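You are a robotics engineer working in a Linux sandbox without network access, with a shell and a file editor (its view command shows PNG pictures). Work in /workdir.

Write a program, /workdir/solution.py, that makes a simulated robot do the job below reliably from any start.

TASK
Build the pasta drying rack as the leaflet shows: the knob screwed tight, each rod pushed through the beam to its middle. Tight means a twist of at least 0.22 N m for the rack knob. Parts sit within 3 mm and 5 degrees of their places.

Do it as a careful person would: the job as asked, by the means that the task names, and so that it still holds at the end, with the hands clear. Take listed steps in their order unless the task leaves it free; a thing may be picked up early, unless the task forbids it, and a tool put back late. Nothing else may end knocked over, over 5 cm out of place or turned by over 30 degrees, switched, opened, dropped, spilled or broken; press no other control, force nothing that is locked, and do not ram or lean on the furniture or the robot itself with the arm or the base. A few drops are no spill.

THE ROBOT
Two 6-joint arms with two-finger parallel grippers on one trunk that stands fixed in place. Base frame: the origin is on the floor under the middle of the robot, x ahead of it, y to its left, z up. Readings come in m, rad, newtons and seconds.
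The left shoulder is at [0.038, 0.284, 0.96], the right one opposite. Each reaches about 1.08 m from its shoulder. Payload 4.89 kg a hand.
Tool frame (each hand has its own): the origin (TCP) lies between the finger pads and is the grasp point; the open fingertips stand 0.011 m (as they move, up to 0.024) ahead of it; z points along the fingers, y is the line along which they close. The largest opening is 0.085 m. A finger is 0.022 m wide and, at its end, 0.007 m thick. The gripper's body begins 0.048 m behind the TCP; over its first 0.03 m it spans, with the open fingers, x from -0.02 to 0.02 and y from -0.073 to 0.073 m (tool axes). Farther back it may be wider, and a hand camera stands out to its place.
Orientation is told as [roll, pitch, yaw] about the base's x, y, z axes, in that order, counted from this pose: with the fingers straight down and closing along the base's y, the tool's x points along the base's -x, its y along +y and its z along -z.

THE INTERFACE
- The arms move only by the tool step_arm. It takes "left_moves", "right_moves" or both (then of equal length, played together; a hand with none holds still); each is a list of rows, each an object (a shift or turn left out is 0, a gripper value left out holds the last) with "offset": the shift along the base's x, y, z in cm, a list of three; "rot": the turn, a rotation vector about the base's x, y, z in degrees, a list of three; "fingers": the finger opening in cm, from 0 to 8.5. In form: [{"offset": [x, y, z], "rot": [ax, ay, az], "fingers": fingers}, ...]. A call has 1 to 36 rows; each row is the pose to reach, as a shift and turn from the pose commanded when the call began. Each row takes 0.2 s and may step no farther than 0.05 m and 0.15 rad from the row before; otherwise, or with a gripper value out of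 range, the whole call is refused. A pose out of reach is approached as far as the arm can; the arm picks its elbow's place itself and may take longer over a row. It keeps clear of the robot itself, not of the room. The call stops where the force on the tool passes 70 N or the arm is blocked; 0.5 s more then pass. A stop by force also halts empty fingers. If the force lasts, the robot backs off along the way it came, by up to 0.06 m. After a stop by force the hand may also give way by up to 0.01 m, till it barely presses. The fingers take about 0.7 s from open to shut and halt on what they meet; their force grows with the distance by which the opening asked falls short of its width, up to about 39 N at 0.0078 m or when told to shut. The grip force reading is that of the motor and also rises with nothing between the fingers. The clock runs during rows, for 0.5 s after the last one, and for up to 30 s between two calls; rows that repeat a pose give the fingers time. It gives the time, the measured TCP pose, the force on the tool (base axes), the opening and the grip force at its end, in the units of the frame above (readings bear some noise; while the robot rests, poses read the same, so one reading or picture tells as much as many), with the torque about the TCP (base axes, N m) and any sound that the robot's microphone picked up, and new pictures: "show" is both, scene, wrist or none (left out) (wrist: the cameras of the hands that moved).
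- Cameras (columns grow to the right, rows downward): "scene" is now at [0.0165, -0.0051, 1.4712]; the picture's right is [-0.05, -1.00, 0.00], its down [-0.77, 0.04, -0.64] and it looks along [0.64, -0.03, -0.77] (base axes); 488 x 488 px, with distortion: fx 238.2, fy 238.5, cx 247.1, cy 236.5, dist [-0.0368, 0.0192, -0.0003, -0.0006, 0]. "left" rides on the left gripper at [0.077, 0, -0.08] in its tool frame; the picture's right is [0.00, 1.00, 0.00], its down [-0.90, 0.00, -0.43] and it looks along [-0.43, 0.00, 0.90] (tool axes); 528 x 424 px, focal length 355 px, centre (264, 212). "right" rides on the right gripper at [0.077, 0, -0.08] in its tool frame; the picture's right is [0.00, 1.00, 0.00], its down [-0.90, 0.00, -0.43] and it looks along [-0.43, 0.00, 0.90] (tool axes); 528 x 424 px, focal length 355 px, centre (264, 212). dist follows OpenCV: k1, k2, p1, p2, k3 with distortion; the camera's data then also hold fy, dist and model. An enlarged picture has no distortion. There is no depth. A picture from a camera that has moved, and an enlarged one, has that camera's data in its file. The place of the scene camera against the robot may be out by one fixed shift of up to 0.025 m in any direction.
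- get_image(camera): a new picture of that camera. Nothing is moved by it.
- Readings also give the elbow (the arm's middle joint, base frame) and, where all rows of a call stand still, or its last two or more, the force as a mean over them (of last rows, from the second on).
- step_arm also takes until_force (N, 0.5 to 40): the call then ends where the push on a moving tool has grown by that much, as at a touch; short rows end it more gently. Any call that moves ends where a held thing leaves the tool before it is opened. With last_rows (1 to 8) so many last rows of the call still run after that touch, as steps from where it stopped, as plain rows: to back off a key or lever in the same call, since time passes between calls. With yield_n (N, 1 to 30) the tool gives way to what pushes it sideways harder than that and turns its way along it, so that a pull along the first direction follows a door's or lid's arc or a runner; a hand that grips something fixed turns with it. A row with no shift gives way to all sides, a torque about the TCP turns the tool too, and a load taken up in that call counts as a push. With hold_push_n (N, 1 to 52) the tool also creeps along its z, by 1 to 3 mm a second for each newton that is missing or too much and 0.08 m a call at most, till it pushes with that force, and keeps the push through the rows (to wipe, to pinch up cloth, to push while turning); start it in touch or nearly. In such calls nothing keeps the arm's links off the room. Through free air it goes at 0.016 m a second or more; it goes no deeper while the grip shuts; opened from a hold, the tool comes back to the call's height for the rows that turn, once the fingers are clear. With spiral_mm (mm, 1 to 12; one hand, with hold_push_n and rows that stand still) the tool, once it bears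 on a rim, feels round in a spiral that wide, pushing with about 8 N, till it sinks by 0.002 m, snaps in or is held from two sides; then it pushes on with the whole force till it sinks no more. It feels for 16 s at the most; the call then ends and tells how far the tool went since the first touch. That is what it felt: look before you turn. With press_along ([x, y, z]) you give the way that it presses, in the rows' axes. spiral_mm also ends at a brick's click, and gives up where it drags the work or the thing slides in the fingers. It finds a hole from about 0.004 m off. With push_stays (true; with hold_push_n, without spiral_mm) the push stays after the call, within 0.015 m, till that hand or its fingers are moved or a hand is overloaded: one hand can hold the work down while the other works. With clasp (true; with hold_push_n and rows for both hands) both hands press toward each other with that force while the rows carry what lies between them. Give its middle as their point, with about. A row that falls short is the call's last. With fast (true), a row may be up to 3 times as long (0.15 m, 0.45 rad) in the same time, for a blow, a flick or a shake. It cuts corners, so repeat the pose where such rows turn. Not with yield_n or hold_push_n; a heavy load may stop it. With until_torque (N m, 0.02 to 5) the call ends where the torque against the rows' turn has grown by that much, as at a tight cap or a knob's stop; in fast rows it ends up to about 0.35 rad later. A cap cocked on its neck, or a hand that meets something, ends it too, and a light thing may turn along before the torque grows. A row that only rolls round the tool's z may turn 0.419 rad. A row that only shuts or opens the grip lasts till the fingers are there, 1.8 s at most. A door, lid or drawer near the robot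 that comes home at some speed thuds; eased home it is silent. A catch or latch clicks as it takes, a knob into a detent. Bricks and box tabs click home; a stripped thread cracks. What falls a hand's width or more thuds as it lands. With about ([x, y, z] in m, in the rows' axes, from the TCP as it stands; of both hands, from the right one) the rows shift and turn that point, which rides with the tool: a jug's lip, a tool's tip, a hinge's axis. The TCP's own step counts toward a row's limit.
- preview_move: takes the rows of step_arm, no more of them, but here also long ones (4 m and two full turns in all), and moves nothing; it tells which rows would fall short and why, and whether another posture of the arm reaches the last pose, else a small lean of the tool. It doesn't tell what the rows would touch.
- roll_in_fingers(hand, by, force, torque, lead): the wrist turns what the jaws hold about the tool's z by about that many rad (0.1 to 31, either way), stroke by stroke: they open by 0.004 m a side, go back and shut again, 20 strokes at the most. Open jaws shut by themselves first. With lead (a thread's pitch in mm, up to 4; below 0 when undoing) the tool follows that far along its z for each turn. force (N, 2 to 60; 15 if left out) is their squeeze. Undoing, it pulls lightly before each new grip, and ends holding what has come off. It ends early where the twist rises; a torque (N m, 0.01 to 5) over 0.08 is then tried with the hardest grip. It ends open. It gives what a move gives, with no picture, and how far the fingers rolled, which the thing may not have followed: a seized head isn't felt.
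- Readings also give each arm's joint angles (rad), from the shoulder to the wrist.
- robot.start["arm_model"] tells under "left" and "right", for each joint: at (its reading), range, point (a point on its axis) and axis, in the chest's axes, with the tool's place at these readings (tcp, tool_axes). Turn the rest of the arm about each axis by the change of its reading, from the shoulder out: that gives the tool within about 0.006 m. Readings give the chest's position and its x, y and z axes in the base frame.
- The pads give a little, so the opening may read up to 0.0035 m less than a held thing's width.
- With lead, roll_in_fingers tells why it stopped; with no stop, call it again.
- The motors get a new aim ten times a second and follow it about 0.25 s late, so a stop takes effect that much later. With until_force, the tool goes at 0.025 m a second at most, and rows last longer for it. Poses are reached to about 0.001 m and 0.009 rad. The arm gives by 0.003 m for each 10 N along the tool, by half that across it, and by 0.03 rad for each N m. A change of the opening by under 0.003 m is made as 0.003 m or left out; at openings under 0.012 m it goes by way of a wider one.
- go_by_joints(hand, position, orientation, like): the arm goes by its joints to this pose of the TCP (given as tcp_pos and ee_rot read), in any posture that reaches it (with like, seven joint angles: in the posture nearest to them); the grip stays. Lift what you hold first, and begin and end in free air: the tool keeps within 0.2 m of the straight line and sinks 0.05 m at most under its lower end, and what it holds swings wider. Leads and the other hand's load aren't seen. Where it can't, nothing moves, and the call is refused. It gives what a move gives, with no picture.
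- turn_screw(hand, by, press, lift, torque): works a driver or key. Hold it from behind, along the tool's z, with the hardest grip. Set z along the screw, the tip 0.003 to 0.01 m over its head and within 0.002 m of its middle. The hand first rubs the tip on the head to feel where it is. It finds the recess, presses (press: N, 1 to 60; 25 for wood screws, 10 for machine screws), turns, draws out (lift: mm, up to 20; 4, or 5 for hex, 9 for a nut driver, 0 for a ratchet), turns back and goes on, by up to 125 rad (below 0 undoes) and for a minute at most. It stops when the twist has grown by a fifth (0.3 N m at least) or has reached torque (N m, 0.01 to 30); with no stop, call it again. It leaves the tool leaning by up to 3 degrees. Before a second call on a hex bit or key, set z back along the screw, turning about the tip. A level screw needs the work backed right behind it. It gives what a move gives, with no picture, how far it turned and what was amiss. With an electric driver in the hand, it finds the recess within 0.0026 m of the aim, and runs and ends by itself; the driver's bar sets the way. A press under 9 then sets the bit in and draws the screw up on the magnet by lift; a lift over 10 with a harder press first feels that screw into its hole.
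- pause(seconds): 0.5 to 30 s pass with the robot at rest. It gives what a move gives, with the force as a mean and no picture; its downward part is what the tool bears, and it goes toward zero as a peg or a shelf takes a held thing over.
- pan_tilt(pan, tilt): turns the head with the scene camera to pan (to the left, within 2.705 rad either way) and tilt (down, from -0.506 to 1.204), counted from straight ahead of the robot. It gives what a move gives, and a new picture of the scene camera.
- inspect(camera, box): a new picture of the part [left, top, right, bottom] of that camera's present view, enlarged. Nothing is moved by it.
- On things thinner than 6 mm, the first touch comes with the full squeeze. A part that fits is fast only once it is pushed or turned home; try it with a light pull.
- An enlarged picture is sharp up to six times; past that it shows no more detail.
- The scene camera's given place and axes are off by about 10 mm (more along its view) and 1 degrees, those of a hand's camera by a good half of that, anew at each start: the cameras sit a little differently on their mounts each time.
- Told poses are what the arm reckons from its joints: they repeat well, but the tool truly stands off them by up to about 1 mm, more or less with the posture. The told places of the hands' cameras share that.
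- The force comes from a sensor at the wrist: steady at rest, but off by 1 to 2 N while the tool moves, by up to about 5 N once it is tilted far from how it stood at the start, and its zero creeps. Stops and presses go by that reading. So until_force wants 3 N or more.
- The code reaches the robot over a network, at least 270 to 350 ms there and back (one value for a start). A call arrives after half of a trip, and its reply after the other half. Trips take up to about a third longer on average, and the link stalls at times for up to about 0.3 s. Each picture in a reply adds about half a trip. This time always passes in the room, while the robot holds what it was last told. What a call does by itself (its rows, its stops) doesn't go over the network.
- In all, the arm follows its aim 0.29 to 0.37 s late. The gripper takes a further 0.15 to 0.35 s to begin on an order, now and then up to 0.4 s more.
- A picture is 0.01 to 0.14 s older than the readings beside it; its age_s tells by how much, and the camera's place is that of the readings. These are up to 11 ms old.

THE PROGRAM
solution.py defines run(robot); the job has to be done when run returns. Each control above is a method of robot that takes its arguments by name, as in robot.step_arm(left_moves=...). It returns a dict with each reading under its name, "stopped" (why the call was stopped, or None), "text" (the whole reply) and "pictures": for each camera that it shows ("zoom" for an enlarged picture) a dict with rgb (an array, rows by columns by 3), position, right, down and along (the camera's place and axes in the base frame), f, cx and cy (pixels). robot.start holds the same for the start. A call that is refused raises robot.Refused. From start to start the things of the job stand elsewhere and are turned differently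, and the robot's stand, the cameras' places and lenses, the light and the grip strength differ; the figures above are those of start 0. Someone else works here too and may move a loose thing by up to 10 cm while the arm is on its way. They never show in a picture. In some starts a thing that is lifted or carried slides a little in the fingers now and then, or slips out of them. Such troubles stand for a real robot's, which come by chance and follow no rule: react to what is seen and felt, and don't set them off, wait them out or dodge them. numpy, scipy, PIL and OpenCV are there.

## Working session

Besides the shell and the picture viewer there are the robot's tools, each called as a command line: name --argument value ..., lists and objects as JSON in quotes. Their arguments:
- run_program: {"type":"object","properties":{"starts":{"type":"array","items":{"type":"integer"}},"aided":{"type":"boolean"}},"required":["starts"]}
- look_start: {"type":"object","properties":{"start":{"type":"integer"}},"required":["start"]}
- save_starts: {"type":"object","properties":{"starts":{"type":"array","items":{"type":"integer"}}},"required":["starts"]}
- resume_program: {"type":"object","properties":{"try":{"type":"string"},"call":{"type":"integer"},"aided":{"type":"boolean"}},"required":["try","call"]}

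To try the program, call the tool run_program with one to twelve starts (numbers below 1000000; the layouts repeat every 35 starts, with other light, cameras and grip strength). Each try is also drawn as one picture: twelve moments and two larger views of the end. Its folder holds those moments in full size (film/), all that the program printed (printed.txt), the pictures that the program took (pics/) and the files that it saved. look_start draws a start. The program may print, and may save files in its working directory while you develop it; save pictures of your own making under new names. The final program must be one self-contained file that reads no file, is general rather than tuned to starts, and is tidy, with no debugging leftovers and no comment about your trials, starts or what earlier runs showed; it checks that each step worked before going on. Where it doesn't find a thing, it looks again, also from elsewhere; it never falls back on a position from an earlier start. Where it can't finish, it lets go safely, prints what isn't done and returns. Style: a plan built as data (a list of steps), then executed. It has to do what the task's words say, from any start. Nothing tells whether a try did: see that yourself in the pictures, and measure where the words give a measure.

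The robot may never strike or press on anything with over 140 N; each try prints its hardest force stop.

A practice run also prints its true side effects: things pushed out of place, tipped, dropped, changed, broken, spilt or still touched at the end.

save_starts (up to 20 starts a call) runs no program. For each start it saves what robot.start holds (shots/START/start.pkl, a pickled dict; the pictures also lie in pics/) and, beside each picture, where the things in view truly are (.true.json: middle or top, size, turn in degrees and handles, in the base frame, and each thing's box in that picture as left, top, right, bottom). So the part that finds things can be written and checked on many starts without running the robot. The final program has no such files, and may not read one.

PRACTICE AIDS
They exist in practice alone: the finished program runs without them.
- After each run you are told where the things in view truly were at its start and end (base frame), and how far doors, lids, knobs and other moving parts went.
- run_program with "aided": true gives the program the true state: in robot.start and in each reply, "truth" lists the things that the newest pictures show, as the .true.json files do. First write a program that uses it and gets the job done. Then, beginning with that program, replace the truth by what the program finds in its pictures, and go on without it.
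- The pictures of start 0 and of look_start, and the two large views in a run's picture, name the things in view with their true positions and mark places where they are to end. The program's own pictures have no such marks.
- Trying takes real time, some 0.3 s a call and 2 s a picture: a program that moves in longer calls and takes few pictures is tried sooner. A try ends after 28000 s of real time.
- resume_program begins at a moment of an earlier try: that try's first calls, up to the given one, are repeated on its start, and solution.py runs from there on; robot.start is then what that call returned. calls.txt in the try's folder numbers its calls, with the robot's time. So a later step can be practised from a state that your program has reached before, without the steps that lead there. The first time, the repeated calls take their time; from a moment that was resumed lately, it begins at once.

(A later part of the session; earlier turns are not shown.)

```bash
cd /workdir/dev; cat g_bench.py
```

```text
# ---------------------------------------------------------------- the rack, and how its parts are held

@dataclass(eq=False)
class Seat:
    """A part's place in the rack. The rack's frame lies on top of the post, x along the beam."""
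    kind: Kind
    pose: np.ndarray
    side: str = "left"   # the hand that brings the part
    entry: float = 0.0   # how far over its place the part meets the socket or the stud
    hover: float = 0.0   # how far over that it is aimed
    rest: float = 0.0    # how far over its place it comes to rest
    drop: float = 0.002  # from how far over that it may be let go

    def blocks(self, rack, grow=0.0):
        return placed(rack @ self.pose, self.kind.blocks, grow)


STUD, DECK = STUD_TOP - POST_TOP, BEAM_TOP - NOTCH_DEPTH
BASE_SEAT = Seat(BASE, shift(z=-POST_TOP - SOCKET_FLOOR))
POST_SEAT = Seat(POST, shift(z=-POST_TOP) @ turn(Y, -90), entry=BOSS_TOP - SOCKET_FLOOR, hover=0.012)
BEAM_SEAT = Seat(BEAM, shift(z=-NOTCH_DEPTH), entry=STUD + NOTCH_DEPTH, hover=0.008)
SPACER_SEAT = Seat(SPACER, shift(z=DECK) @ turn(Z, 30), entry=STUD - DECK, hover=0.015, drop=0.012)
KNOB_SEAT = Seat(KNOB, shift(z=DECK + SPACER_TOP) @ turn(Z, 30), entry=STUD - DECK - SPACER_TOP, hover=0.015,
                 rest=0.006)
ROD_SEATS = [Seat(ROD, shift(x, 0, HOLE_HEIGHT - NOTCH_DEPTH) @ turn(Z, 90), "right") for x in HOLES]
SEATS = [BASE_SEAT, POST_SEAT, BEAM_SEAT, SPACER_SEAT, KNOB_SEAT, *ROD_SEATS]

HOVER, LIFT, SIDE_STEP = 0.08, 0.06, 0.05
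SAG = 0.06   # room under a carried rod, in case that it droops
STAND_OFF = 0.042   # how near to the beam's middle the fingers come with a rod
TOP_VIEW = hand_pose((-0.04, 0, 0.14), 0, -20)   # of the left hand on the rack
ROD_VIEW = hand_pose((-0.089, 0, 0.126), 0, -25)   # of the right hand on a rod in its seat
SQUARE_VIEW = hand_pose((0, -0.13, 0.17), 90, -14)   # of the right hand on the beam and the base
STEADY_HOLD = hand_pose((0, 0, -0.1), 0, -80)   # of the left hand on the post, under the beam
ROD_WAY = [(-0.08, 0.11), (-0.16, 0.06), (-0.16, -0.009), (-0.143, -0.009)]   # along and over the hole's axis


def before(seat):
    return SEATS[:SEATS.index(seat)]


def rack_outline(seats):
    """The edges near the top of the post, with these parts in their seats."""
    def crown_outline(eye):
        out = []
        for seat in seats:
            edges = moved(seat.kind.outline, seat.pose)(eye)
            others = [b for other in seats if other is not seat for b in other.blocks(np.eye(4), -0.0002)]
            out.append(edges[(edges[:, 2] > -0.03) & ~hidden(edges[:, :3], eye, others)])
        return np.vstack(out)
    return crown_outline


def stations(seat, rack, tool):
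    """The poses that the tool, at this pose on the part, passes on its way into the seat and out again."""
    home = rack @ seat.pose @ tool
    if seat.kind is ROD:
        *way, home = [rack @ seat.pose @ shift(x, 0, z) @ tool for x, z in ROD_WAY + [(-STAND_OFF, 0)]]
    else:
        way = [shift(z=seat.entry + seat.hover) @ home @ shift(y=side * SIDE_STEP) for side in (1, -1)]
    return np.array(way + [home, home @ shift(z=-LIFT)])


Grasp = namedtuple("Grasp", "tool opening cost")


def grasps(kind, point, fingers, leans, yaws=(0,), offsets=(0,)):
    """Poses of the tool in a part's frame. fingers: how low their tips reach and their opening, from roomy to tight."""
    out = []
    for (rank, (floor, opening)), lean, yaw, offset in product(enumerate(fingers), leans, yaws, offsets):
        tool = hand_pose(point + offset * X, yaw, lean)
        balls = carried(tool, hand_balls(kind.width))
        tool = tool @ shift(z=(np.min(balls[:, 2] - balls[:, 3]) - floor) / -tool[2, 2])
        out.append(Grasp(tool, opening, 2 * rank + abs(lean) / 25 + 60 * abs(offset)))
    return out


def all_round(kind, height, beyond):
    """Grasps on a round part from all sides, with the fingertips so far beyond this height on its axis."""
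    return [Grasp(hand_pose(height * Z, 0, lean) @ shift(z=beyond - fingertip(kind.width)), kind.width + 0.012, 0)
            for lean in range(-180, 180, 15)]


def tipped(kind, degrees, up=Z):
    """The change of a part's pose as it tips by so much on the table: a long one about its length."""
    middle, half = kind.blocks[0]
    axes = turn(X if kind.period else Y, degrees)
    rise = (np.abs(up @ axes[:3, :3]) - np.abs(up)) @ half * (kind is not ROD)
    return pose(rise * up) @ middle @ axes @ inv(middle)


LEANS = (0, -15, -28, 15, 30, 45, 60)
ROLLS = {ROD: range(-40, 41, 5), POST: (0, 25, -25), BEAM: (0, 18, -18, 28, -28)}
FINGERS = {BASE: [(0.0225, OPEN)], POST: [(-0.009, 0.045), (-0.003, 0.033)], BEAM: [(0.008, 0.045), (0.013, 0.034)],
           SPACER: [(0.001, 0.04), (0.001, 0.033)], KNOB: [(0.006, 0.05), (0.009, 0.042)],
           ROD: [(-0.0138, 0.028), (-0.009, 0.024), (-0.004, 0.02)]}
PINCHING = 0.016   # the opening of a hand that leans sideways at a rod: its lower fingertip then rests on the table
TO_CARRY = {BASE: grasps(BASE, 0.028 * Z, FINGERS[BASE], LEANS[:5]),
            POST: grasps(POST, 0.12 * X, FINGERS[POST], LEANS, (0, 180)),
            BEAM: grasps(BEAM, 0.02 * Z, FINGERS[BEAM], LEANS),
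            SPACER: grasps(SPACER, 0.011 * Z, FINGERS[SPACER] + [(0.004, 0.032)], LEANS),
            KNOB: grasps(KNOB, 0.016 * Z, FINGERS[KNOB], LEANS),
            ROD: grasps(ROD, 0 * X, FINGERS[ROD][-1:] + [(floor, PINCHING) for floor in (-0.002, 0, 0.002)], LEANS,
                        offsets=(0, 0.05, -0.05, 0.1, -0.1))}
TO_BUILD = {POST: grasps(POST, 0.08 * X, FINGERS[POST][:1], (45,)),
            BEAM: grasps(BEAM, 0.02 * Z, FINGERS[BEAM], (0, -10)),
            SPACER: grasps(SPACER, 0.004 * Z, FINGERS[SPACER], (0, -15)),
            KNOB: grasps(KNOB, 0.016 * Z, FINGERS[KNOB], (0,)),
            ROD: grasps(ROD, 0 * X, FINGERS[ROD], (-32,))}
# A fallen knob or spacer is turned about the line on which the fingers close, a fallen beam is taken by its top edges.
# Spacer and beam may be set down tipped so far that they fall on the next face. STAGES: these tilts, the best first.
TO_RIGHT = {KNOB: all_round(KNOB, 0.0145, 0.006), SPACER: all_round(SPACER, SPACER_TOP / 2, 0.005) + TO_CARRY[SPACER],
            BEAM: [grasp._replace(tool=inv(tipped(BEAM, roll)) @ grasp.tool)
                   for roll, floor, opening in ((0, 0.013, 0.04), (90, 0.018, 0.036), (-90, 0.018, 0.036),
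                                                (180, 0.022, 0.032))
                   for grasp in grasps(BEAM, 0.02 * Z, [(floor, opening)], LEANS[:5],
                                       offsets=(0.026, -0.026, 0.07, -0.07))]}
STAGES = {KNOB: (0, 90), SPACER: (0, 40, 140), BEAM: (0, 34, 124, 90, 180)}


def spins(kind, up=Z):
    """The turns under which a lying part can be taken, and what speaks against each.

    A long part that lies far off is taken with the hand leaning sideways; a square one tips up as the fingers shut.
    """
    turns, costs = [], []
    for yaw, roll in product(np.arange(0, 360, kind.period or 15), ROLLS.get(kind, [0])):
        turns.append(turn(Z, yaw) @ tipped(kind, roll, up @ turn(Z, yaw)[:3, :3]))
        costs.append(abs(roll) / (25 if kind is ROD else 5) if kind.period else 10 * abs(up @ turns[-1][:3, 1]))
    return np.array(turns), np.array(costs)


# ---------------------------------------------------------------- the work place

PARKS = {"left": hand_pose((0.5, 0.55, 1.1)), "right": hand_pose((0.5, -0.55, 1.1))}
FIRST_GUESS_OF_TOP = 0.74


class Bench:
    """The two hands, and what is known of the table and the things on it."""

    def __init__(self, robot):
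        readings = dict(robot.start)
        self.hands = {side: Hand(robot, readings, side) for side in PARKS}
        self.top, self.edges, self.back = FIRST_GUESS_OF_TOP, None, FAR + 0.04
        self.loose, self.built, self.rack = [], [], None

    def lying(self, kind):
        return [thing for thing in self.loose if thing.kind is kind]

    def place(self, seat):
        return self.rack @ seat.pose

    def open_seats(self):
        return [seat for seat in SEATS if seat not in self.built]

    def things(self, without=None):
        """All known things, loose or built."""
        return ([thing for thing in self.loose if thing is not without]
                + [Thing(seat.kind, self.place(seat)) for seat in self.built])

    def lacking(self, kind):
        """How many things of this kind are neither built nor known to lie about."""
        return sum(seat.kind is kind for seat in self.open_seats()) + (kind is REST) - len(self.lying(kind))

    def strays(self):
        """The loose things that have fallen over or on others, the highest first."""
        return sorted((thing for thing in self.loose if not lies_flat(thing, self.top)),
                      key=lambda thing: -thing.pose[2, 3])

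    def furniture(self):
        return [block((0.5, -1.2, 0.6), (1.5, 1.2, self.top - 0.003)), block((self.back, -1.2, 0.6), (1.5, 1.2, 1.3)),
                block((0.6, 0.7, 0.6), (1.5, 1.2, 1.0)), block((0.6, -0.8, 0.6), (1.5, -1.2, 1.0))]

    def blocks(self, without=None, grow=0.0):
        """The blocks of all loose and built parts but this one."""
        return ([b for thing in self.loose if thing is not without for b in thing.blocks(grow)]
                + [b for seat in self.built if seat is not without for b in seat.blocks(self.rack, grow)])

    def surroundings(self, thing):
        """What a hand has to keep clear of at a loose thing; the fingers may come down to what a stray one lies on."""
        return self.furniture() + placed(shift(z=-0.004 * (thing in self.strays())), self.blocks(thing))

    def steadying_arm(self, rack):
        left = self.hands["left"]
        return left.blocks(left.arm.solve([rack @ STEADY_HOLD])[0][0])

    def surroundings_at(self, seat, thing, berth=0.015, steadied=True):
        """The same by the time that this seat's turn has come."""
        gone = {other.kind for other in before(seat) if other not in self.built} - {ROD}
        others = [b for other in self.loose if other is not thing and other.kind not in gone for b in other.blocks()]
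        rack = [b for other in before(seat) for b in other.blocks(self.rack, berth * (other is not BASE_SEAT))]
        arm = self.steadying_arm(self.rack) if steadied and seat.kind is ROD else []
        return self.furniture() + others + rack + arm

    def clutter(self):
        """Blocks that cover all places where a part may be, for as long as these aren't known."""
        seats = self.open_seats()[:1] if self.built else []
        return ([block((0.5, -1.2, 0.6), (1.5, 1.2, self.top + 0.05))]
                + [b for seat in seats for b in seat.blocks(self.rack)])

    def go(self, side, tool, opening=None, avoid=()):
        """Brings a hand to a pose, with the other one out of the way."""
        (other,) = PARKS.keys() - {side}
        if not self.hands[other].steadying:
            self.park(other)
        self.travel(side, tool, opening, avoid)
        return self.hands[side]

    def travel(self, side, tool, opening=None, avoid=()):
        hand, (other,) = self.hands[side], [hand for hand in self.hands.values() if hand.side != side]
        if hand.steadying:
            hand.let_go(0.06)
        table = block((0.5, -1.2, 0.6), (1.5, 1.2, self.top))
        hand.travel(tool, [table, *self.furniture(), *self.blocks(), *other.blocks(other.angles), *avoid], opening)

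    def park(self, side):
        if gap(self.hands[side].tool, PARKS[side])[0] > 0.02:
            self.travel(side, PARKS[side], OPEN)

    def inside(self, points):
        """How far each set of points keeps within the table's edges."""
        return -np.max(points[..., :2] @ self.edges[:, :2].T + self.edges[:, 2], (-1, -2))

    def take_stock(self, views):
        """At first finds all things in the views; later, follows the rack and forgets what isn't where it lay."""
        first = self.edges is None
        self.edges = table_edges(views, self.top)
        if self.built:
            for base in find(BASE, views, self.top, self.edges, self.things()[len(self.loose) + 1:], 1):
                rack = self.rack_on(flattened(base, self.top))
                distance, angle = gap(rack, self.rack)
                if distance > 0.006 or angle > 3:
                    self.rack = rack
        self.loose = [thing for thing in self.loose if still_there(thing, views, self.top, self.things(thing))]
        for kind in filter(self.lacking, KINDS if first else [REST]):
            for thing in find(kind, views, self.top, self.edges, self.things(), self.lacking(kind)):
                self.top = thing.pose[2, 3] if kind is BASE else self.top
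                self.note(thing)

    def note(self, thing):
        self.loose.append(thing)
        self.back = max(self.back, corners(thing.blocks())[:, 0].max() + 0.03)

    def rack_on(self, base):
        """The rack's frame over a base at this pose, turned as nearly as can be like the present one."""
        return min(base @ spins(BASE)[0] @ inv(BASE_SEAT.pose), key=lambda rack: gap(rack, self.rack)[1])


# ---------------------------------------------------------------- planning

Pick = namedtuple("Pick", "cost side thing spin grasp goal")


def efforts(hand, places, grasp, blocks):
    """For each of a part's poses: how awkward it is to take the part or to leave it there."""
    tools = places @ grasp.tool
    out = hand.effort(tools, grasp.opening, blocks)
    for further, opening in ((tools @ shift(z=-HOVER), OPEN), (shift(z=LIFT) @ tools, grasp.opening)):
        good = np.isfinite(out)
        if good.any():
            out[good] = np.maximum(out[good], hand.effort(further[good], opening, blocks))
    return out


def plan_take(bench, side, thing, grasp, blocks):
    turns, costs = spins(thing.kind, thing.pose[2, :3])
    costs = costs + grasp.cost + efforts(bench.hands[side], thing.pose @ turns, grasp, blocks)
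    for tool in bench.hands[side].in_vain:
        costs += 5 * (norm((thing.pose @ turns @ grasp.tool - tool) * (0.02, 0.02, 0.02, 1), axis=(1, 2)) < 0.005)
    return Pick(costs.min(), side, thing, turns[costs.argmin()], grasp, None)


def cheapest(picks):
    return min((pick for pick in picks if np.isfinite(pick.cost)), key=lambda pick: pick.cost, default=None)


def serves(bench, seat, rack, tool, opening):
    """Does the seat's hand, at this pose on its part, get it into a rack that stands there?"""
    blocks = bench.furniture() + [b for other in before(seat) for b in other.blocks(rack, -0.003)]
    return np.isfinite(bench.hands[seat.side].effort(stations(seat, rack, tool), opening, blocks, 0)).all()


def grasps_into(bench, seat, rack):
    return [grasp for grasp in TO_BUILD[seat.kind] if serves(bench, seat, rack, grasp.tool, grasp.opening)]


def workable(bench, rack):
    """Do the hands reach all that there is to do on a rack that stands there?"""
    holds = rack @ np.array([TOP_VIEW, STEADY_HOLD @ shift(z=-HOVER), STEADY_HOLD])
    return (np.isfinite(bench.hands["left"].effort(holds, OPEN, bench.furniture())).all()
            and all(grasps_into(bench, seat, rack) for seat in SEATS[1:]))


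def due(bench, kind):
    """The parts to choose from. A rod that has left the rest goes first, since the growing rack may cover it."""
    return [thing for thing in bench.lying(kind) if thing.pose[2, 3] < bench.top + 0.011] or bench.lying(kind)


def plan_fetch(bench, seat):
    """The best way to take a part for this seat from where it lies, or None."""
    usable = grasps_into(bench, seat, bench.rack)
    return cheapest(plan_take(bench, seat.side, thing, grasp, bench.surroundings_at(seat, thing))
                    for thing in due(bench, seat.kind) for grasp in usable)


def free_spots(bench, kind, without, near):
    """Poses at which such a thing lies clear of all else and of the rack's site, and what speaks against each."""
    middle = kind.blocks[0].frame[0, 3] * X
    grid = lattice((0.21, 0.03), (0.6, 0.03), None, None, None, (180, 15 if kind.period else 30))
    spots = shift(0.8, 0, bench.top + kind.level) @ grid @ pose(-middle)
    ends = carried(spots, fill(kind.blocks, 1.0))
    inside = np.where(ends[..., 0].max(1) < FAR, bench.inside(ends), 0)
    spots, inside = spots[inside > 0.025], inside[inside > 0.025]
    site = BASE_SEAT.blocks(bench.rack) if kind is not BASE and bench.rack is not None else []
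    apart = clearance(carried(spots, fill(kind.blocks, 0.03)), bench.blocks(without) + site)
    away = norm((spots @ pose(middle))[:, :2, 3] - near[:2], axis=1)
    costs = 40 * np.maximum(0.06 - apart, 0) + 30 * np.maximum(0.06 - inside, 0) + 5 * away
    return spots[apart > 0.03], costs[apart > 0.03]


def plan_put(hand, grasp, goals, costs, blocks):
    """The cost of the best of these goals for a thing that is held so, and that goal."""
    order = np.argsort(costs)[:np.count_nonzero(np.isfinite(costs))]
    if not len(order):
        return np.inf, None
    order = np.unique(order[(np.linspace(0, 1, 300) ** 2 * (len(order) - 1)).round().astype(int)])
    costs = costs[order] + efforts(hand, goals[order], grasp, blocks)
    return costs.min(), goals[order][costs.argmin()] if np.isfinite(costs.min()) else None


def plan_carry(bench, thing, goals, costs):
    """The best way to bring a thing to one of the goals, or None. The hand keeps well off the rack where it can."""
    roomy, tight = (bench.surroundings(thing) + [b for seat in bench.built[1:] for b in seat.blocks(bench.rack, berth)]
                    for berth in (0.015, 0.004))
    usable = TO_RIGHT[thing.kind] if thing.kind in TO_RIGHT and thing in bench.strays() else TO_CARRY[thing.kind]
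    for blocks in [roomy, tight][:len(bench.built) or 1]:
        takes, best = [plan_take(bench, side, thing, grasp, blocks) for side in bench.hands for grasp in usable], None
        for take in sorted(takes, key=lambda pick: pick.cost):
            if np.isfinite(take.cost) and (best is None or take.cost + costs.min() < best.cost):
                cost, goal = plan_put(bench.hands[take.side], take.grasp, goals, costs, roomy)
                best = cheapest([take._replace(cost=take.cost + cost, goal=goal), *filter(None, [best])])
        if best:
            return best
    return None


def plan_handy(bench, thing):
    """A way to lay a part where its hand can take it for the rack, or at least carry it on; else toward the rack."""
    seat = next(seat for seat in bench.open_seats() if seat.kind is thing.kind)
    spots, costs = free_spots(bench, thing.kind, thing, thing.blocks()[0].frame[:3, 3])
    if not len(spots):
        return None
    direct = grasps_into(bench, seat, bench.rack)
    direct = direct[-1:] if thing.kind is ROD else direct[:1]
    elsewhere = np.where(norm((spots - thing.pose)[:, :3, 3], axis=1) < 0.05, np.inf, 0)
    for usable, berth, ban in ((direct, 0.05, 0), (direct, 0.025, elsewhere),
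                               (TO_CARRY[thing.kind][::5], 0.02, elsewhere)):
        blocks = bench.surroundings_at(seat, thing, berth, usable is direct)
        ease = np.min([efforts(bench.hands[seat.side], spots, grasp, blocks) for grasp in usable], 0, initial=np.inf)
        pick = plan_carry(bench, thing, spots, costs + ease + ban)
        if pick:
            return pick
    return plan_carry(bench, thing, spots, costs + elsewhere + 10 * norm((spots - bench.rack)[:, :2, 3], axis=1))


def plan_rehouse(bench, thing):
    """A way to make a part handy or, where the fingers don't get at it, to move one of its neighbours."""
    neighbours = [other for other in bench.loose if other is not thing and other.kind not in (BASE, REST)
                  and clearance(fill(other.blocks()), thing.blocks()) < 0.03]
    return next(filter(None, (plan_handy(bench, part) for part in [thing] + neighbours)), None)


def plan_right(bench, thing):
    """A way to lay a stray part flat on a free spot or, where one go won't do, to turn it nearer to that."""
    spots, costs = free_spots(bench, thing.kind, thing, thing.blocks()[0].frame[:3, 3])
    picks = []
    for stage, tilt in enumerate(STAGES.get(thing.kind, [0]) if len(spots) else []):
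        goals = np.vstack([spots @ tipped(thing.kind, degrees) for degrees in (tilt, -tilt)])
        averted = (1 + goals[:, 0, 2]) * (thing.kind is KNOB)   # a lying knob is best taken with its top to the robot
        picks.append(plan_carry(bench, thing, goals, np.tile(costs, 2) + stage * (4 + 3 * averted)))
    return cheapest(filter(None, picks))


def plan_looks(bench, hand, thing):
    """The cost of the best two poses from which the hand's camera sees a thing from unlike sides, and these poses."""
    middle, points = thing.blocks()[0].frame, fill(thing.blocks(), 0.03)[:, :3] + 0.02 * Z
    tools = np.array([hand_pose(middle[:3, 3], yaw, lean) @ shift(z=-away)
                      for yaw, lean, away in product(range(0, 360, 20), range(-30, 61, 15), (0.12, 0.18, 0.26))])
    costs = hand.effort(tools, OPEN, bench.surroundings(None) + bench.clutter(), 0.02)
    ways = (tools @ hand.mount - middle)[:, :3, 3]
    view, screens = View(hand.lens, None), bench.blocks(grow=-0.002)
    for k in np.flatnonzero(np.isfinite(costs)):
        view.camera, view.screens = tools[k] @ hand.mount, screens + placed(tools[k], finger_screens(OPEN))
        costs[k] += 5 * norm(ways[k]) - 10 * np.mean(view.sees(points))
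    ways = (ways / norm(ways, axis=1)[:, None] @ middle[:3, :3])[:, bool(thing.kind.period):]
    apart = norm(ways[:, None] - ways, axis=2)
    pairs = np.where(apart > 0.25, costs[:, None] + costs - 20 * np.minimum(apart, 0.5), np.inf)
    return pairs.min(), tools[list(np.unravel_index(pairs.argmin(), pairs.shape))]
```

```bash
cd /workdir/dev; cat h_steps.py
```

```text
# ---------------------------------------------------------------- handling

def locate(bench, hand, thing, rise=0.0005):
    """Measures a loose thing from close by."""
    view = hand.look(thing.blocks(0.01)).behind(bench.blocks(thing))
    level = pose(thing.pose[:3, 3]) @ turn(Z, heading(thing.pose[:, 0]))
    own, tilt = inv(level) @ thing.pose, 0.5 if thing.kind is ROD else 0
    pointed = thing.kind.period or abs(own[2, 2]) < 0.9
    freedom = (0.005, 0.005, rise, 0, tilt, 2 if pointed else 0)
    fitted = track(moved(thing.kind.outline, own), [view], level, freedom, 0.005,
                   lattice((0.012, 0.002), (0.012, 0.002), None, None, None, (4, 1) if pointed else None))
    if min(fitted.support, fitted.weakest + 0.2) < PLAUSIBLE:
        raise Trouble(f"the {thing.kind.name} isn't where it lay")
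    thing.pose = fitted.pose @ own


def examine(bench, kind, at):
    """Looks at a place from two sides. Returns the part that lies there, in whatever attitude, or None."""
    plans = {side: plan_looks(bench, hand, Thing(kind, at)) for side, hand in bench.hands.items()}
    side = min(plans, key=lambda side: plans[side][0])
    if not np.isfinite(plans[side][0]):
        return None
    tall = [b for b in bench.blocks() if corners([b])[:, 2].max() > at[2, 3] + 0.1]
    views = [bench.go(side, tool, OPEN, bench.clutter()).look(placed(at, kind.blocks, 0.03)).behind(tall)
             for tool in plans[side][1]]
    return recognise(kind, views, at, bench.things())


def close_on(hand, kind, place, grasp):
    """Lowers the fingers round a part and shuts them."""
    tool = place @ grasp.tool
    hand.way_out = tool @ shift(z=-LIFT)
    hand.in_vain.append(tool)
    if gap(hand.target, tool)[0] > 0.04 or abs(hand.opening - grasp.opening) > 0.003:
        hand.glide(tool @ shift(z=-0.035), opening=grasp.opening)
    if hand.straight(tool, rest=2, until_force=6):
        if gap(hand.tool, tool)[0] > 0.004:
            raise Trouble(f"the fingers met something on their way to the {kind.name}")
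        hand.glide(hand.target @ shift(z=-0.001))
    if grasp.opening == PINCHING:
        hand.straight(shift(z=-0.004) @ hand.target, 0.001, rest=1, until_force=3)
    hand.set_fingers(0)
    half = kind.blocks[0].half
    if abs(hand.opening - kind.width * np.abs(grasp.tool[:3, 1]) @ half / half[1]) > 0.003:
        hand.set_fingers(grasp.opening)
        raise Trouble(f"the fingers missed the {kind.name}")
    hand.in_vain.pop()
    miss = (inv(tool) @ hand.tool)[:3, 3]
    hand.held, hand.grip, hand.home = kind, shift(-miss[0], 0, -miss[2]) @ inv(grasp.tool), place


def take(bench, pick):
    """Looks at a thing and picks it up, unless it lies too far off for the grasp. If it slides, it is laid back."""
    thing, planned = pick.thing, pick.thing.pose
    hand = bench.go(pick.side, planned @ pick.spin @ pick.grasp.tool @ shift(z=-HOVER), OPEN)
    bench.loose.remove(thing)
    locate(bench, hand, thing, 0.002 if thing.kind is ROD else 0.0005)
    distance, angle = gap(planned, thing.pose)
    if distance > 0.008 or angle > 4:
        bench.loose.append(thing)
        return False
    close_on(hand, thing.kind, thing.pose @ pick.spin, pick.grasp)
    hand.way_out = shift(z=LIFT) @ hand.target
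    hand.glide(hand.way_out, 0.012, rest=1)
    taken = hand.grip
    hand.regard()
    distance, angle = gap(taken, hand.grip)
    if (distance > 0.004 or angle > 6) and thing.pose[2, 2] > 0.9995:
        put(bench, pick.side, hand.home, pick.grasp.opening)
        bench.loose[-1] = thing
        return False
    return True


def put(bench, side, place, opening):
    """Sets the held thing down."""
    def tool(height):
        return shift(z=height) @ place @ inv(hand.grip)

    hand = bench.hands[side]
    bench.go(side, tool(0.05))
    hand.regard()
    hand.way_out = tool(0.05)
    if not hand.straight(tool(0.012), until_force=6):
        hand.straight(tool(-0.01), 0.002, until_force=4)
    bench.loose.append(Thing(hand.held, place))
    if (hand.tool @ hand.grip)[2, 3] > place[2, 3] + 0.012:
        raise Trouble(f"something lies where the {hand.held.name} is to go")
    hand.let_go(opening)


def lay_down(bench, hand):
    """Lays the held thing back, or on another free spot; if the hand can't set it down flat, just where it is."""
    hand.regard()
    opening = min(OPEN, hand.held.width + 0.014)
    spots, costs = free_spots(bench, hand.held, None, hand.tool[:3, 3])
    if hand.home is not None:
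        spots, costs, hand.home = np.vstack([[hand.home], spots]), np.r_[-1, costs], None
    grasp = Grasp(shift(z=0.004) @ inv(hand.grip), opening, 0)
    place = plan_put(hand, grasp, spots, costs, bench.surroundings(None))[1]
    if place is not None:
        put(bench, hand.side, place, opening)
    elif len(spots):
        way = spots[costs.argmin()][:3, 3] - (hand.tool @ hand.grip)[:3, 3]
        bench.go(hand.side, pose(way * (1, 1, 0)) @ hand.target)
        hand.straight(pose((way[2] - 0.02) * Z) @ hand.target, 0.005, until_force=4)
        hand.let_go(opening)


def carry(bench, pick):
    for side in PARKS.keys() - {pick.side}:
        bench.park(side)
    if take(bench, pick):
        put(bench, pick.side, pick.goal, pick.grasp.opening)


def rehouse(bench, things):
    pick = next(filter(None, (plan_rehouse(bench, thing) for thing in things)), None)
    if not pick:
        raise Trouble(f"neither hand can move the {things[0].kind.name}")
    carry(bench, pick)


def fetch(bench, seat):
    """Takes a part for this seat. Returns the grasp, or None if it first had to be moved or seen anew."""
    if not grasps_into(bench, seat, bench.rack):
        raise Trouble("the rack stands out of reach")
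    pick = plan_fetch(bench, seat)
    if not pick:
        return rehouse(bench, due(bench, seat.kind))
    if seat.kind is ROD:
        steady_rack(bench)
    return pick.grasp if take(bench, pick) else None


def regard(bench, seat, *views):
    """Measures how the part for this seat sits in the fingers, and makes sure that it can be brought in so."""
    hand = bench.hands[seat.side]
    if not hand.regard(*views):
        raise Trouble(f"the {seat.kind.name} isn't to be seen in the fingers")
    turned = min(gap(inv(grasp.tool), hand.grip)[1] for grasp in TO_BUILD[seat.kind])
    if turned > 25 or turned > 5 and not serves(bench, seat, bench.rack, inv(hand.grip), hand.opening):
        raise Trouble(f"the {seat.kind.name} has turned too far in the fingers")


def sight(bench, hand, over, outline, guess):
    """Measures something on top of the rack from both sides of a pose of the tool."""
    views = []
    for side in (1, -1):
        hand.glide(over @ shift(y=side * SIDE_STEP), rest=3)
        view = hand.look(placed(bench.rack, [upright_block(0.025, 0.025, -0.015, 0.065)]))
        views.append(view.behind(hand.load(view.tool, 0.001)))
    fitted = track(outline, views, guess, (0.003, 0.003, 0.003, 0.2, 0.2, 1), 0.003, lattice(*[(0.012, 0.0015)] * 3))
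    if fitted.support < PLAUSIBLE:
        raise Trouble("the top of the rack doesn't look as it should")
    return fitted.pose


def aim_at_socket(bench, seat, over):
    hand = bench.hands[seat.side]
    hand.glide(over, rest=3)
    views = [hand.look(), hand.look(placed(bench.place(POST_SEAT), [lying_block(0.015, 0.03, 0.06)]))]
    regard(bench, seat, views[1])
    fitted = track(BASE.outline, [view.behind(hand.load(view.tool, 0.001)) for view in views], bench.place(BASE_SEAT),
                   (0.003, 0.003, 0.002, 0.2, 0.2, 1), 0.003, lattice((0.012, 0.002), (0.012, 0.002)))
    if fitted.support < PLAUSIBLE:
        raise Trouble("the base isn't where it stood")
    bench.rack = fitted.pose @ inv(BASE_SEAT.pose)


def aim_at_stud(bench, seat, over):
    hand = bench.hands[seat.side]
    bench.rack = sight(bench, hand, over, rack_outline(bench.built), bench.rack)
    hand.glide(over, rest=2)
    regard(bench, seat)


def lower(bench, seat):
    """Brings the held part over its seat and lowers it till it is home; where it catches, it aims anew."""
    def tool(height, aside=(0, 0)):
        return bench.rack @ shift(*aside, height) @ seat.pose @ inv(hand.grip)

    def height():
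        return (inv(bench.rack) @ hand.tool @ hand.grip - seat.pose)[2, 3]

    hand, over = bench.hands[seat.side], seat.entry + seat.hover
    bench.go(seat.side, tool(over + 0.03) if seat is POST_SEAT else tool(over) @ shift(0, SIDE_STEP, -0.005))
    regard(bench, seat)
    for aside in 0.001 * np.array([(0, 0), (0, 0), (1, 0), (-1, 0), (0, 1), (0, -1), (2, 0), (-2, 0)]):
        (aim_at_socket if seat is POST_SEAT else aim_at_stud)(bench, seat, tool(over))
        hand.way_out = tool(over)
        hand.settle(tool(seat.entry + 0.003, aside), hand.grip[:3, 3], -Z)
        hand.straight(tool(-0.005, aside), 0.003, until_force=5)
        if seat.rest + 0.0015 < height() < seat.entry - 0.01:
            hand.straight(tool(-0.008, aside), 0.002, until_force=12)
        if seat is BEAM_SEAT:
            hand.regard(hand.look().behind(POST_SEAT.blocks(bench.rack, 0.002)[1:]))
        if height() < seat.rest + seat.drop:
            return
        hand.glide(tool(over), 0.005)
    raise Trouble(f"the {seat.kind.name} doesn't go home")


def run_down(hand):
    """Screws the knob down till the twist rises, and draws the fingers back."""
    hand.held = None
    for _ in range(4):
        if hand.call("roll_in_fingers", hand=hand.side, by=25, lead=1.0, force=15, torque=0.08)["stopped"]:
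            break
    hand.aim = hand.told
    hand.let_go(0.055)


TIGHT = 0.33   # N m; half as much again as is asked for
STEADYING_PUSH = 15   # N; keeps the rack from turning on the table


def wring(hand):
    """Turns the gripped knob in small steps till the twist says that it is tight."""
    def step(degrees, push=STEADYING_PUSH):
        hand.call("step_arm", **{f"{hand.side}_moves": [{"rot": [0, 0, -degrees]}] * 3}, hold_push_n=push)
        return float(hand.read("torque")[2])

    zero = (step(0) + step(0)) / 2
    twists, turned = [0.0, 0.0], 0.0
    while np.mean(twists[-2:]) < TIGHT and turned < 75:
        degrees = float(np.clip((TIGHT - max(twists)) / 0.03, 1.5, 8))
        turned += degrees
        twists.append(step(degrees) - zero)
    step(-1.5, 1)
    hand.aim = hand.told
    return np.mean(twists[-2:]) >= TIGHT


def find_beam(bench, view, freedom=(0.005, 0.005, 0.002, 0.5, 0.5, 2), reach=0.005, least=-1):
    """Measures where the rack stands. A view with no more than the least count of points on the beam is passed over."""
    view = view.behind([b for seat in bench.built[3:] for b in seat.blocks(bench.rack, 0.001)])
    moves = lattice(*[(4 * spread, 0.002) if spread else None for spread in freedom[:2]], None, None, None,
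                    (3 * freedom[5], 1.5))
    fitted = track(BEAM.outline, [view], bench.place(BEAM_SEAT), freedom, reach, moves)
    if fitted.support > PLAUSIBLE:
        bench.rack = fitted.pose @ inv(BEAM_SEAT.pose)
    elif fitted.count > least:
        raise Trouble("the beam isn't where it was")


def steady_rack(bench):
    """The left hand takes hold of the post, so that the rack doesn't give way to the rods."""
    if bench.hands["left"].steadying:
        return
    find_beam(bench, bench.go("left", bench.rack @ TOP_VIEW, OPEN).look())
    hold = bench.rack @ STEADY_HOLD
    hand = bench.go("left", hold @ shift(z=-HOVER), 0.06)
    hand.way_out = hand.target
    if hand.straight(hold, 0.005, rest=2, until_force=3):
        raise Trouble("the fingers met something on their way to the post")
    hand.steadying = True
    hand.set_fingers(0)
    if abs(hand.opening - POST.width) > 0.003:
        raise Trouble("the fingers missed the post")


def thread(bench, seat):
    """Aims the held rod at its hole and pushes it in as far as the fingers allow. Returns where its middle then is."""
    def tool(along, up=0.0):
        return bench.place(seat) @ shift(along, 0, up) @ inv(hand.grip)

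    hand, touch = bench.hands[seat.side], -ROD_HALF - BEAM_SIDE
    over_beam = [b for other in bench.built if other.kind in (BEAM, ROD)
                 for b in other.blocks(shift(z=SAG) @ bench.rack)]
    bench.go(seat.side, tool(*ROD_WAY[0]), avoid=over_beam)
    for _ in range(4):
        above = hand.look()
        regard(bench, seat, above)
        find_beam(bench, above.behind(hand.load(above.tool, 0.001)))
        hand.glide([tool(*station) for station in ROD_WAY], rest=3)
        hand.way_out = tool(*ROD_WAY[2])
        whole = hand.look()
        near = hand.look(placed(bench.place(seat), [block((-0.04, -0.015, -0.015), (0, 0.015, 0.015))]))
        aimed = hand.grip
        if hand.regard(whole, near) and gap(aimed, hand.grip)[1] < 1:
            find_beam(bench, near.behind(hand.load(near.tool, 0.0005)), (0.002, 0, 0.002, 0, 0, 0), 0.002, 20)
            hand.way_out = tool(ROD_WAY[2][0])
            hand.settle(tool(touch - 0.004), apply(hand.grip, ROD_HALF * X), bench.place(seat)[:3, 0])
            if not hand.straight(tool(touch + 0.012), 0.003, until_force=5):
                hand.straight(tool(-STAND_OFF), 0.005, rest=2, until_force=10)
                offset = (inv(bench.place(seat)) @ hand.tool @ hand.grip)[0, 3]
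                if offset > -STAND_OFF - 0.008:
                    return offset
        hand.glide(hand.way_out, 0.008, rest=2)
        hand.way_out = None
        regard(bench, seat)
        hand.glide([tool(*station) for station in ROD_WAY[1::-1]], rest=3)
    raise Trouble("the rod doesn't go into its hole")


def droop(offset):
    """How a rod tips in its hole: by all the play, once its middle is out of the beam."""
    return turn(Y, np.degrees(PLAY / BEAM_SIDE) * np.sign(offset) * (abs(offset) > BEAM_SIDE))


def rod_offset(views, place):
    """How far the rod in this hole stands off its middle, or None if the views show no rod there."""
    def trial(offset):
        fitted = fit(moved(ROD.outline, shift(offset, 0, -PLAY)), views, place @ droop(offset),
                     (0.01, 0, 0, 0, 0.3, 0.7), 0.003)
        return fitted.support + fitted.weakest, offset + (inv(place) @ fitted.pose)[0, 3]

    merit, offset = max(trial(offset) for offset in np.r_[-0.12:0.121:0.005, -0.012:0.0121:0.002])
    return offset if merit > 1.3 else None


def rod_offsets(bench, seats, lookout):
    view = bench.go("right", lookout @ ROD_VIEW, OPEN).look()
    find_beam(bench, view)
    return [rod_offset([view.behind(bench.blocks(seat))], bench.place(seat)) for seat in seats]


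def measure_rod(bench, seat):
    """The offset of the rod in this seat, from the first of several places that shows it; None if none does."""
    lookouts = [bench.place(seat) @ shift(*move)
                for move in ((0, 0, 0), (-0.04, 0, 0.05), (-0.01, 0.05, 0), (-0.01, -0.05, 0))]
    offsets = (offset for lookout in lookouts for offset in rod_offsets(bench, [seat], lookout))
    return next((offset for offset in offsets if offset is not None), None)


def centre(bench, seat, offset):
    """Takes a rod near its end, holds it level so that it doesn't bind, and slides it to its middle."""
    steady_rack(bench)
    grasp, hold = TO_BUILD[ROD][0], max(-0.1, -0.16 - offset)
    place = bench.place(seat) @ droop(offset) @ shift(x=offset + hold)
    hand = bench.go(seat.side, place @ grasp.tool @ shift(z=-0.035), grasp.opening)
    close_on(hand, ROD, place, grasp)
    hand.held = None
    level, home = (bench.place(seat) @ shift(x=hold + x) @ inv(hand.grip) for x in (offset, 0))
    hand.straight([level] * 3 + [home], 0.003, rest=2, until_force=5)
    hand.let_go(grasp.opening)


# ---------------------------------------------------------------- the steps
# Each returns True once it has found its work done; else it is called again.

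LOOKOUTS = [[("right", (0.76, -0.33, 1.14), 0, 0), ("left", (0.76, 0.33, 1.14), 0, 0),
             ("left", (0.72, 0.03, 1.14), 0, 0)],
            [("left", (0.6, 0.3, 1.14), -20, 0), ("left", (0.85, 0.35, 1.1), -40, -10),
             ("right", (0.6, -0.25, 1.14), 20, 0), ("right", (0.85, -0.2, 1.12), 40, -10)]]
OFF_MIDDLE, OFF_SQUARE = 0.0012, 0.3   # m, degrees


def free_hands(bench):
    """Draws back from close work and lays down what is still held."""
    for side in ("right", "left"):
        hand = bench.hands[side]
        if hand.steadying:
            hand.let_go(0.06)
        way_out, hand.way_out = hand.way_out, None
        if hand.held:
            hand.set_fingers(0)
            hand.check_load()
        if way_out is not None:
            hand.straight(way_out, 0.008)
        if hand.held:
            lay_down(bench, hand)
    return True


def calibrate(bench, side):
    y = np.sign(PARKS[side][1, 3])
    places = [hand_pose((0.7, 0.5 * y, 0.9), 0, 20), hand_pose((0.65, 0.25 * y, 0.9), 0, 20),
              hand_pose((0.45, 0.4 * y, 1.0), 0, 20)]
    if not any(bench.go(side, tool, avoid=bench.clutter()).calibrate() for tool in places):
        raise Trouble(f"the {side} camera doesn't make out its fingers")
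    return True


def check_seat(bench, seat):
    """Sees whether a part that was lost on its way has fallen into its seat, or lies by it."""
    if seat.kind is ROD:
        bench.built += [seat] * (rod_offsets(bench, [seat], bench.place(seat)) != [None])
        return
    thing = examine(bench, seat.kind, bench.place(seat))
    if thing:
        off, axis = inv(bench.place(seat)) @ thing.pose, 0 if seat.kind.period else 2
        if norm(off[:3, 3]) < seat.rest + 0.004 and off[axis, axis] > (0.998 if seat.kind.period else 0.98):
            bench.built.append(seat)
        else:
            bench.loose.append(thing)


def search(bench, kind, views, formerly, tried):
    """Examines the places where a lost thing may be till it is found."""
    scene = kind, views, bench.top, bench.edges, bench.things()
    places = [thing.pose for thing in find(*scene, bench.lacking(kind))]
    places += [flattened(thing, bench.top) for thing in formerly if thing.kind is kind and thing not in bench.loose]
    for at in places + suspects(*scene):
        if bench.lacking(kind) and not any(other.kind is kind and np.less(gap(other.pose, at), (0.012, 4)).all()
                                           for other in tried):
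            tried.append(Thing(kind, at))
            thing = examine(bench, kind, at)
            if thing:
                bench.note(Thing(kind, flattened(thing, bench.top)) if lies_flat(thing, bench.top) else thing)


def survey(bench):
    def lost():
        return [kind for kind in KINDS if kind is not REST and bench.lacking(kind)]

    views, tried, formerly = [], [], bench.loose
    for lookouts in LOOKOUTS:
        views += [bench.go(side, hand_pose(*view), OPEN, bench.clutter()).look() for side, *view in lookouts]
        bench.take_stock(views)
        for seat in bench.open_seats()[:1] if bench.built and not tried else []:
            if seat.kind in lost():
                check_seat(bench, seat)
        for kind in lost():
            search(bench, kind, views, formerly, tried)
        if bench.strays() or not lost():
            break
    else:
        raise Trouble(f"not to be found: {', '.join(kind.name for kind in lost())}")
    if bench.built == [BASE_SEAT]:
        bench.loose, bench.built = bench.things(), []
    return True


def tidy(bench):
    strays = bench.strays()
    if strays:
        pick = next(filter(None, (plan_right(bench, thing) for thing in strays)), None)
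        if not pick:
            raise Trouble(f"neither hand gets at the fallen {strays[0].kind.name}")
        carry(bench, pick)
        survey(bench)
    return not strays


def gauge(bench):
    (base,) = bench.lying(BASE)
    pick = cheapest(plan_take(bench, side, base, grasp, bench.surroundings(base))
                    for side in PARKS for grasp in TO_CARRY[BASE])
    if not pick:
        raise Trouble("neither hand reaches the base")
    locate(bench, bench.go(pick.side, base.pose @ pick.spin @ pick.grasp.tool @ shift(z=-HOVER), OPEN), base, 0.005)
    change, bench.top = base.pose[2, 3] - bench.top, base.pose[2, 3]
    for thing in bench.loose:
        if thing is not base:
            thing.pose = shift(z=change) @ thing.pose
    return True


def choose_site(bench):
    """Where the left hand reaches the rack's top and the right one its holes: where the base is, if that will do."""
    def good(site):
        return workable(bench, site @ inv(BASE_SEAT.pose))

    if bench.built:
        return True
    (base,) = bench.lying(BASE)
    grid = lattice((0.09, 0.015), (0.15, 0.015), None, None, None, (30, 10))
    costs = norm(grid[:, :3, 3], axis=1) / 0.05 + np.abs(grid[:, 1, 0]) * 3
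    sites = shift(0.76, 0.06, bench.top) @ grid[np.argsort(costs)] @ turn(Z, -45)
    footprints = carried(sites, fill(BASE.blocks, 0.03))
    fixed = [b for thing in bench.lying(REST) + bench.lying(ROD) for b in thing.blocks()]
    sites = sites[(bench.inside(footprints) > 0) & (clearance(footprints, fixed) > 0.03)]
    here = [site for site in base.pose @ spins(BASE)[0] if abs(wrap(heading(site[:, 0]) + 45)) < 35 and good(site)]
    site = next(iter(here), None) if here else next((s for s in sites if good(shift(x=0.01) @ s) and good(s)), None)
    if site is None:
        raise Trouble("there is no site for the rack within reach")
    bench.rack = site @ inv(BASE_SEAT.pose)
    return True


def on_site(bench):
    return bench.built or gap(bench.rack_on(bench.lying(BASE)[0].pose), bench.rack)[0] < 0.008


def clear_site(bench):
    in_the_way = [thing for thing in bench.loose if thing.kind not in (BASE, REST)
                  and clearance(fill(thing.blocks()), BASE_SEAT.blocks(bench.rack)) < 0.02]
    if on_site(bench) or not in_the_way:
        return True
    rehouse(bench, in_the_way)
    return False


def place_base(bench):
    if bench.built:
        return True
    if not on_site(bench):
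        (base,) = bench.lying(BASE)
        pick = plan_carry(bench, base, bench.place(BASE_SEAT) @ spins(BASE)[0], np.zeros(4))
        if not pick:
            spots, costs = free_spots(bench, BASE, base, bench.rack[:3, 3])
            pick = plan_carry(bench, base, spots, costs) if len(spots) else None
        if not pick:
            raise Trouble("neither hand can move the base")
        carry(bench, pick)
        locate(bench, bench.hands[pick.side], bench.lying(BASE)[0])
        return False
    (base,) = bench.lying(BASE)
    bench.loose.remove(base)
    bench.rack, bench.built = bench.rack_on(base.pose), [BASE_SEAT]
    return True


def lay_out(bench):
    """Lays the parts for the post and its top where the left hand can take them beside the growing rack."""
    awkward = [thing for seat in before(ROD_SEATS[0]) if seat not in bench.built and not plan_fetch(bench, seat)
               for thing in bench.lying(seat.kind)]
    pick = next(filter(None, (plan_rehouse(bench, thing) for thing in awkward)), None)
    if pick:
        carry(bench, pick)
    return not pick


def mount(bench, seat):
    if seat in bench.built:
        return True
    grasp, hand = fetch(bench, seat), bench.hands[seat.side]
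    if not grasp:
        return False
    lower(bench, seat)
    bench.built.append(seat)
    if seat is KNOB_SEAT and norm(hand.grip[:2, 3]) < 0.001 and norm(hand.grip[:2, 2]) < 0.03:
        run_down(hand)
    else:
        hand.let_go(grasp.opening + 0.008)
    return True


def tighten(bench, seat):
    grasp = TO_BUILD[KNOB][0]
    over = shift(z=0.035) @ bench.place(seat) @ grasp.tool
    hand = bench.go(seat.side, over @ shift(y=SIDE_STEP), OPEN)
    knob = pose(sight(bench, hand, over, KNOB.outline, bench.place(seat))[:3, 3], bench.place(seat)[:3, :3])
    hand.glide(over)
    close_on(hand, KNOB, knob, grasp)
    if knob[2, 3] > bench.place(seat)[2, 3] + 0.0025:
        run_down(hand)
        return False
    hand.held = None
    tight = wring(hand)
    hand.let_go(grasp.opening)
    return tight


def push_rod(bench, seat):
    if seat not in bench.built:
        grasp = fetch(bench, seat)
        if not grasp:
            return False
        offset = thread(bench, seat)
        bench.built.append(seat)
        bench.hands[seat.side].let_go(grasp.opening)
        centre(bench, seat, offset)
    offset = measure_rod(bench, seat)
    if offset is None:
        bench.built.remove(seat)
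        raise Trouble("a rod isn't in its hole")
    if abs(offset) > OFF_MIDDLE:
        centre(bench, seat, offset)
    return abs(offset) <= OFF_MIDDLE


def check_rods(bench):
    offsets = rod_offsets(bench, ROD_SEATS, bench.rack @ turn(Z, 90) @ shift(-0.02, 0, 0.05))
    doubtful = [seat for seat, offset in zip(ROD_SEATS, offsets) if offset is None or abs(offset) > 1.25 * OFF_MIDDLE]
    return all([push_rod(bench, seat) for seat in doubtful])


def square_up(bench):
    """Turns the post, as far as the play in its socket allows, till the beam lies square to the base."""
    steady_rack(bench)
    left, right = bench.hands["left"], bench.go("right", bench.rack @ SQUARE_VIEW, OPEN)
    for _ in range(4):
        view = right.look()
        find_beam(bench, view)
        upright = pose(bench.rack[:3, 3]) @ turn(Z, heading(bench.rack[:, 0]))
        base = track(BASE.outline, [view.behind(bench.blocks(BASE_SEAT, 0.002) + left.blocks(left.angles))],
                     upright @ BASE_SEAT.pose, (0.005, 0.005, 0.003, 0.3, 0.3, 2), 0.005,
                     lattice((0.012, 0.002), (0.012, 0.002), None, None, None, (4, 1)))
        skew = wrap(heading(base.pose[:, 0]) - heading(upright[:, 0]))
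        if base.quality < PLAUSIBLE or abs(skew) < OFF_SQUARE:
            break
        left.glide(pose(left.target[:3, 3], (turn(Z, np.clip(skew, -3, 3)) @ left.target)[:3, :3]), 0.002, rest=2)
    return True


def park(bench):
    for side in ("right", "left"):
        bench.park(side)
    return True


# ---------------------------------------------------------------- the plan

# A renewed step is done anew after any trouble.
Step = namedtuple("Step", "title action arguments renewed", defaults=((), False))

PLAN = [
    Step("free the hands", free_hands, renewed=True),
    Step("find how the left camera sits", calibrate, ["left"]),
    Step("find how the right camera sits", calibrate, ["right"]),
    Step("find the parts", survey, renewed=True),
    Step("set right what has fallen", tidy, renewed=True),
    Step("measure the table's height", gauge),
    Step("choose a site for the rack", choose_site, renewed=True),
    Step("clear the site", clear_site, renewed=True),
    Step("set the base on the site", place_base, renewed=True),
    Step("lay the parts ready", lay_out, renewed=True),
    Step("stand the post in the socket", mount, [POST_SEAT]),
    Step("lay the beam on the post", mount, [BEAM_SEAT]),
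    Step("put the spacer ring on the stud", mount, [SPACER_SEAT]),
    Step("screw the knob on", mount, [KNOB_SEAT]),
    Step("tighten the knob", tighten, [KNOB_SEAT]),
    *[Step(f"push the {which} {pair} rod to its middle", push_rod, [seat])
      for (pair, which), seat in zip(product(("inner", "middle", "outer"), ("first", "second")), ROD_SEATS)],
    Step("check all rods", check_rods),
    Step("square the beam to the base", square_up),
    Step("take the hands away", park),
]
ROUNDS, ATTEMPTS, PATIENCE = 8, 6, 14   # calls in one attempt at a step; failed attempts at one step; in all


def attempt(robot, bench, step):
    try:
        if any(step.action(bench, *step.arguments) for _ in range(ROUNDS)):
            return True
        print(f"{step.title}: it doesn't come right")
    except (Trouble, robot.Refused) as trouble:
        print(f"{step.title}: {trouble}")
    except (ValueError, IndexError, cv2.error) as error:
        print(f"{step.title}: it can't be worked out ({error})")
    return False


def run(robot):
    bench, todo, failed = Bench(robot), list(PLAN), []
    while todo and len(failed) < PATIENCE and failed.count(todo[0]) < ATTEMPTS:
        if attempt(robot, bench, todo[0]):
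            todo.pop(0)
        else:
            failed.append(todo[0])
            todo = [step for step in PLAN if step in todo or step.renewed]
    if not todo:
        print("The rack is built.")
        return
    for step in (PLAN[0], PLAN[-1]):
        any(attempt(robot, bench, step) for _ in range(3))
    print("Not done:", "; ".join(step.title for step in todo if not step.renewed))
```

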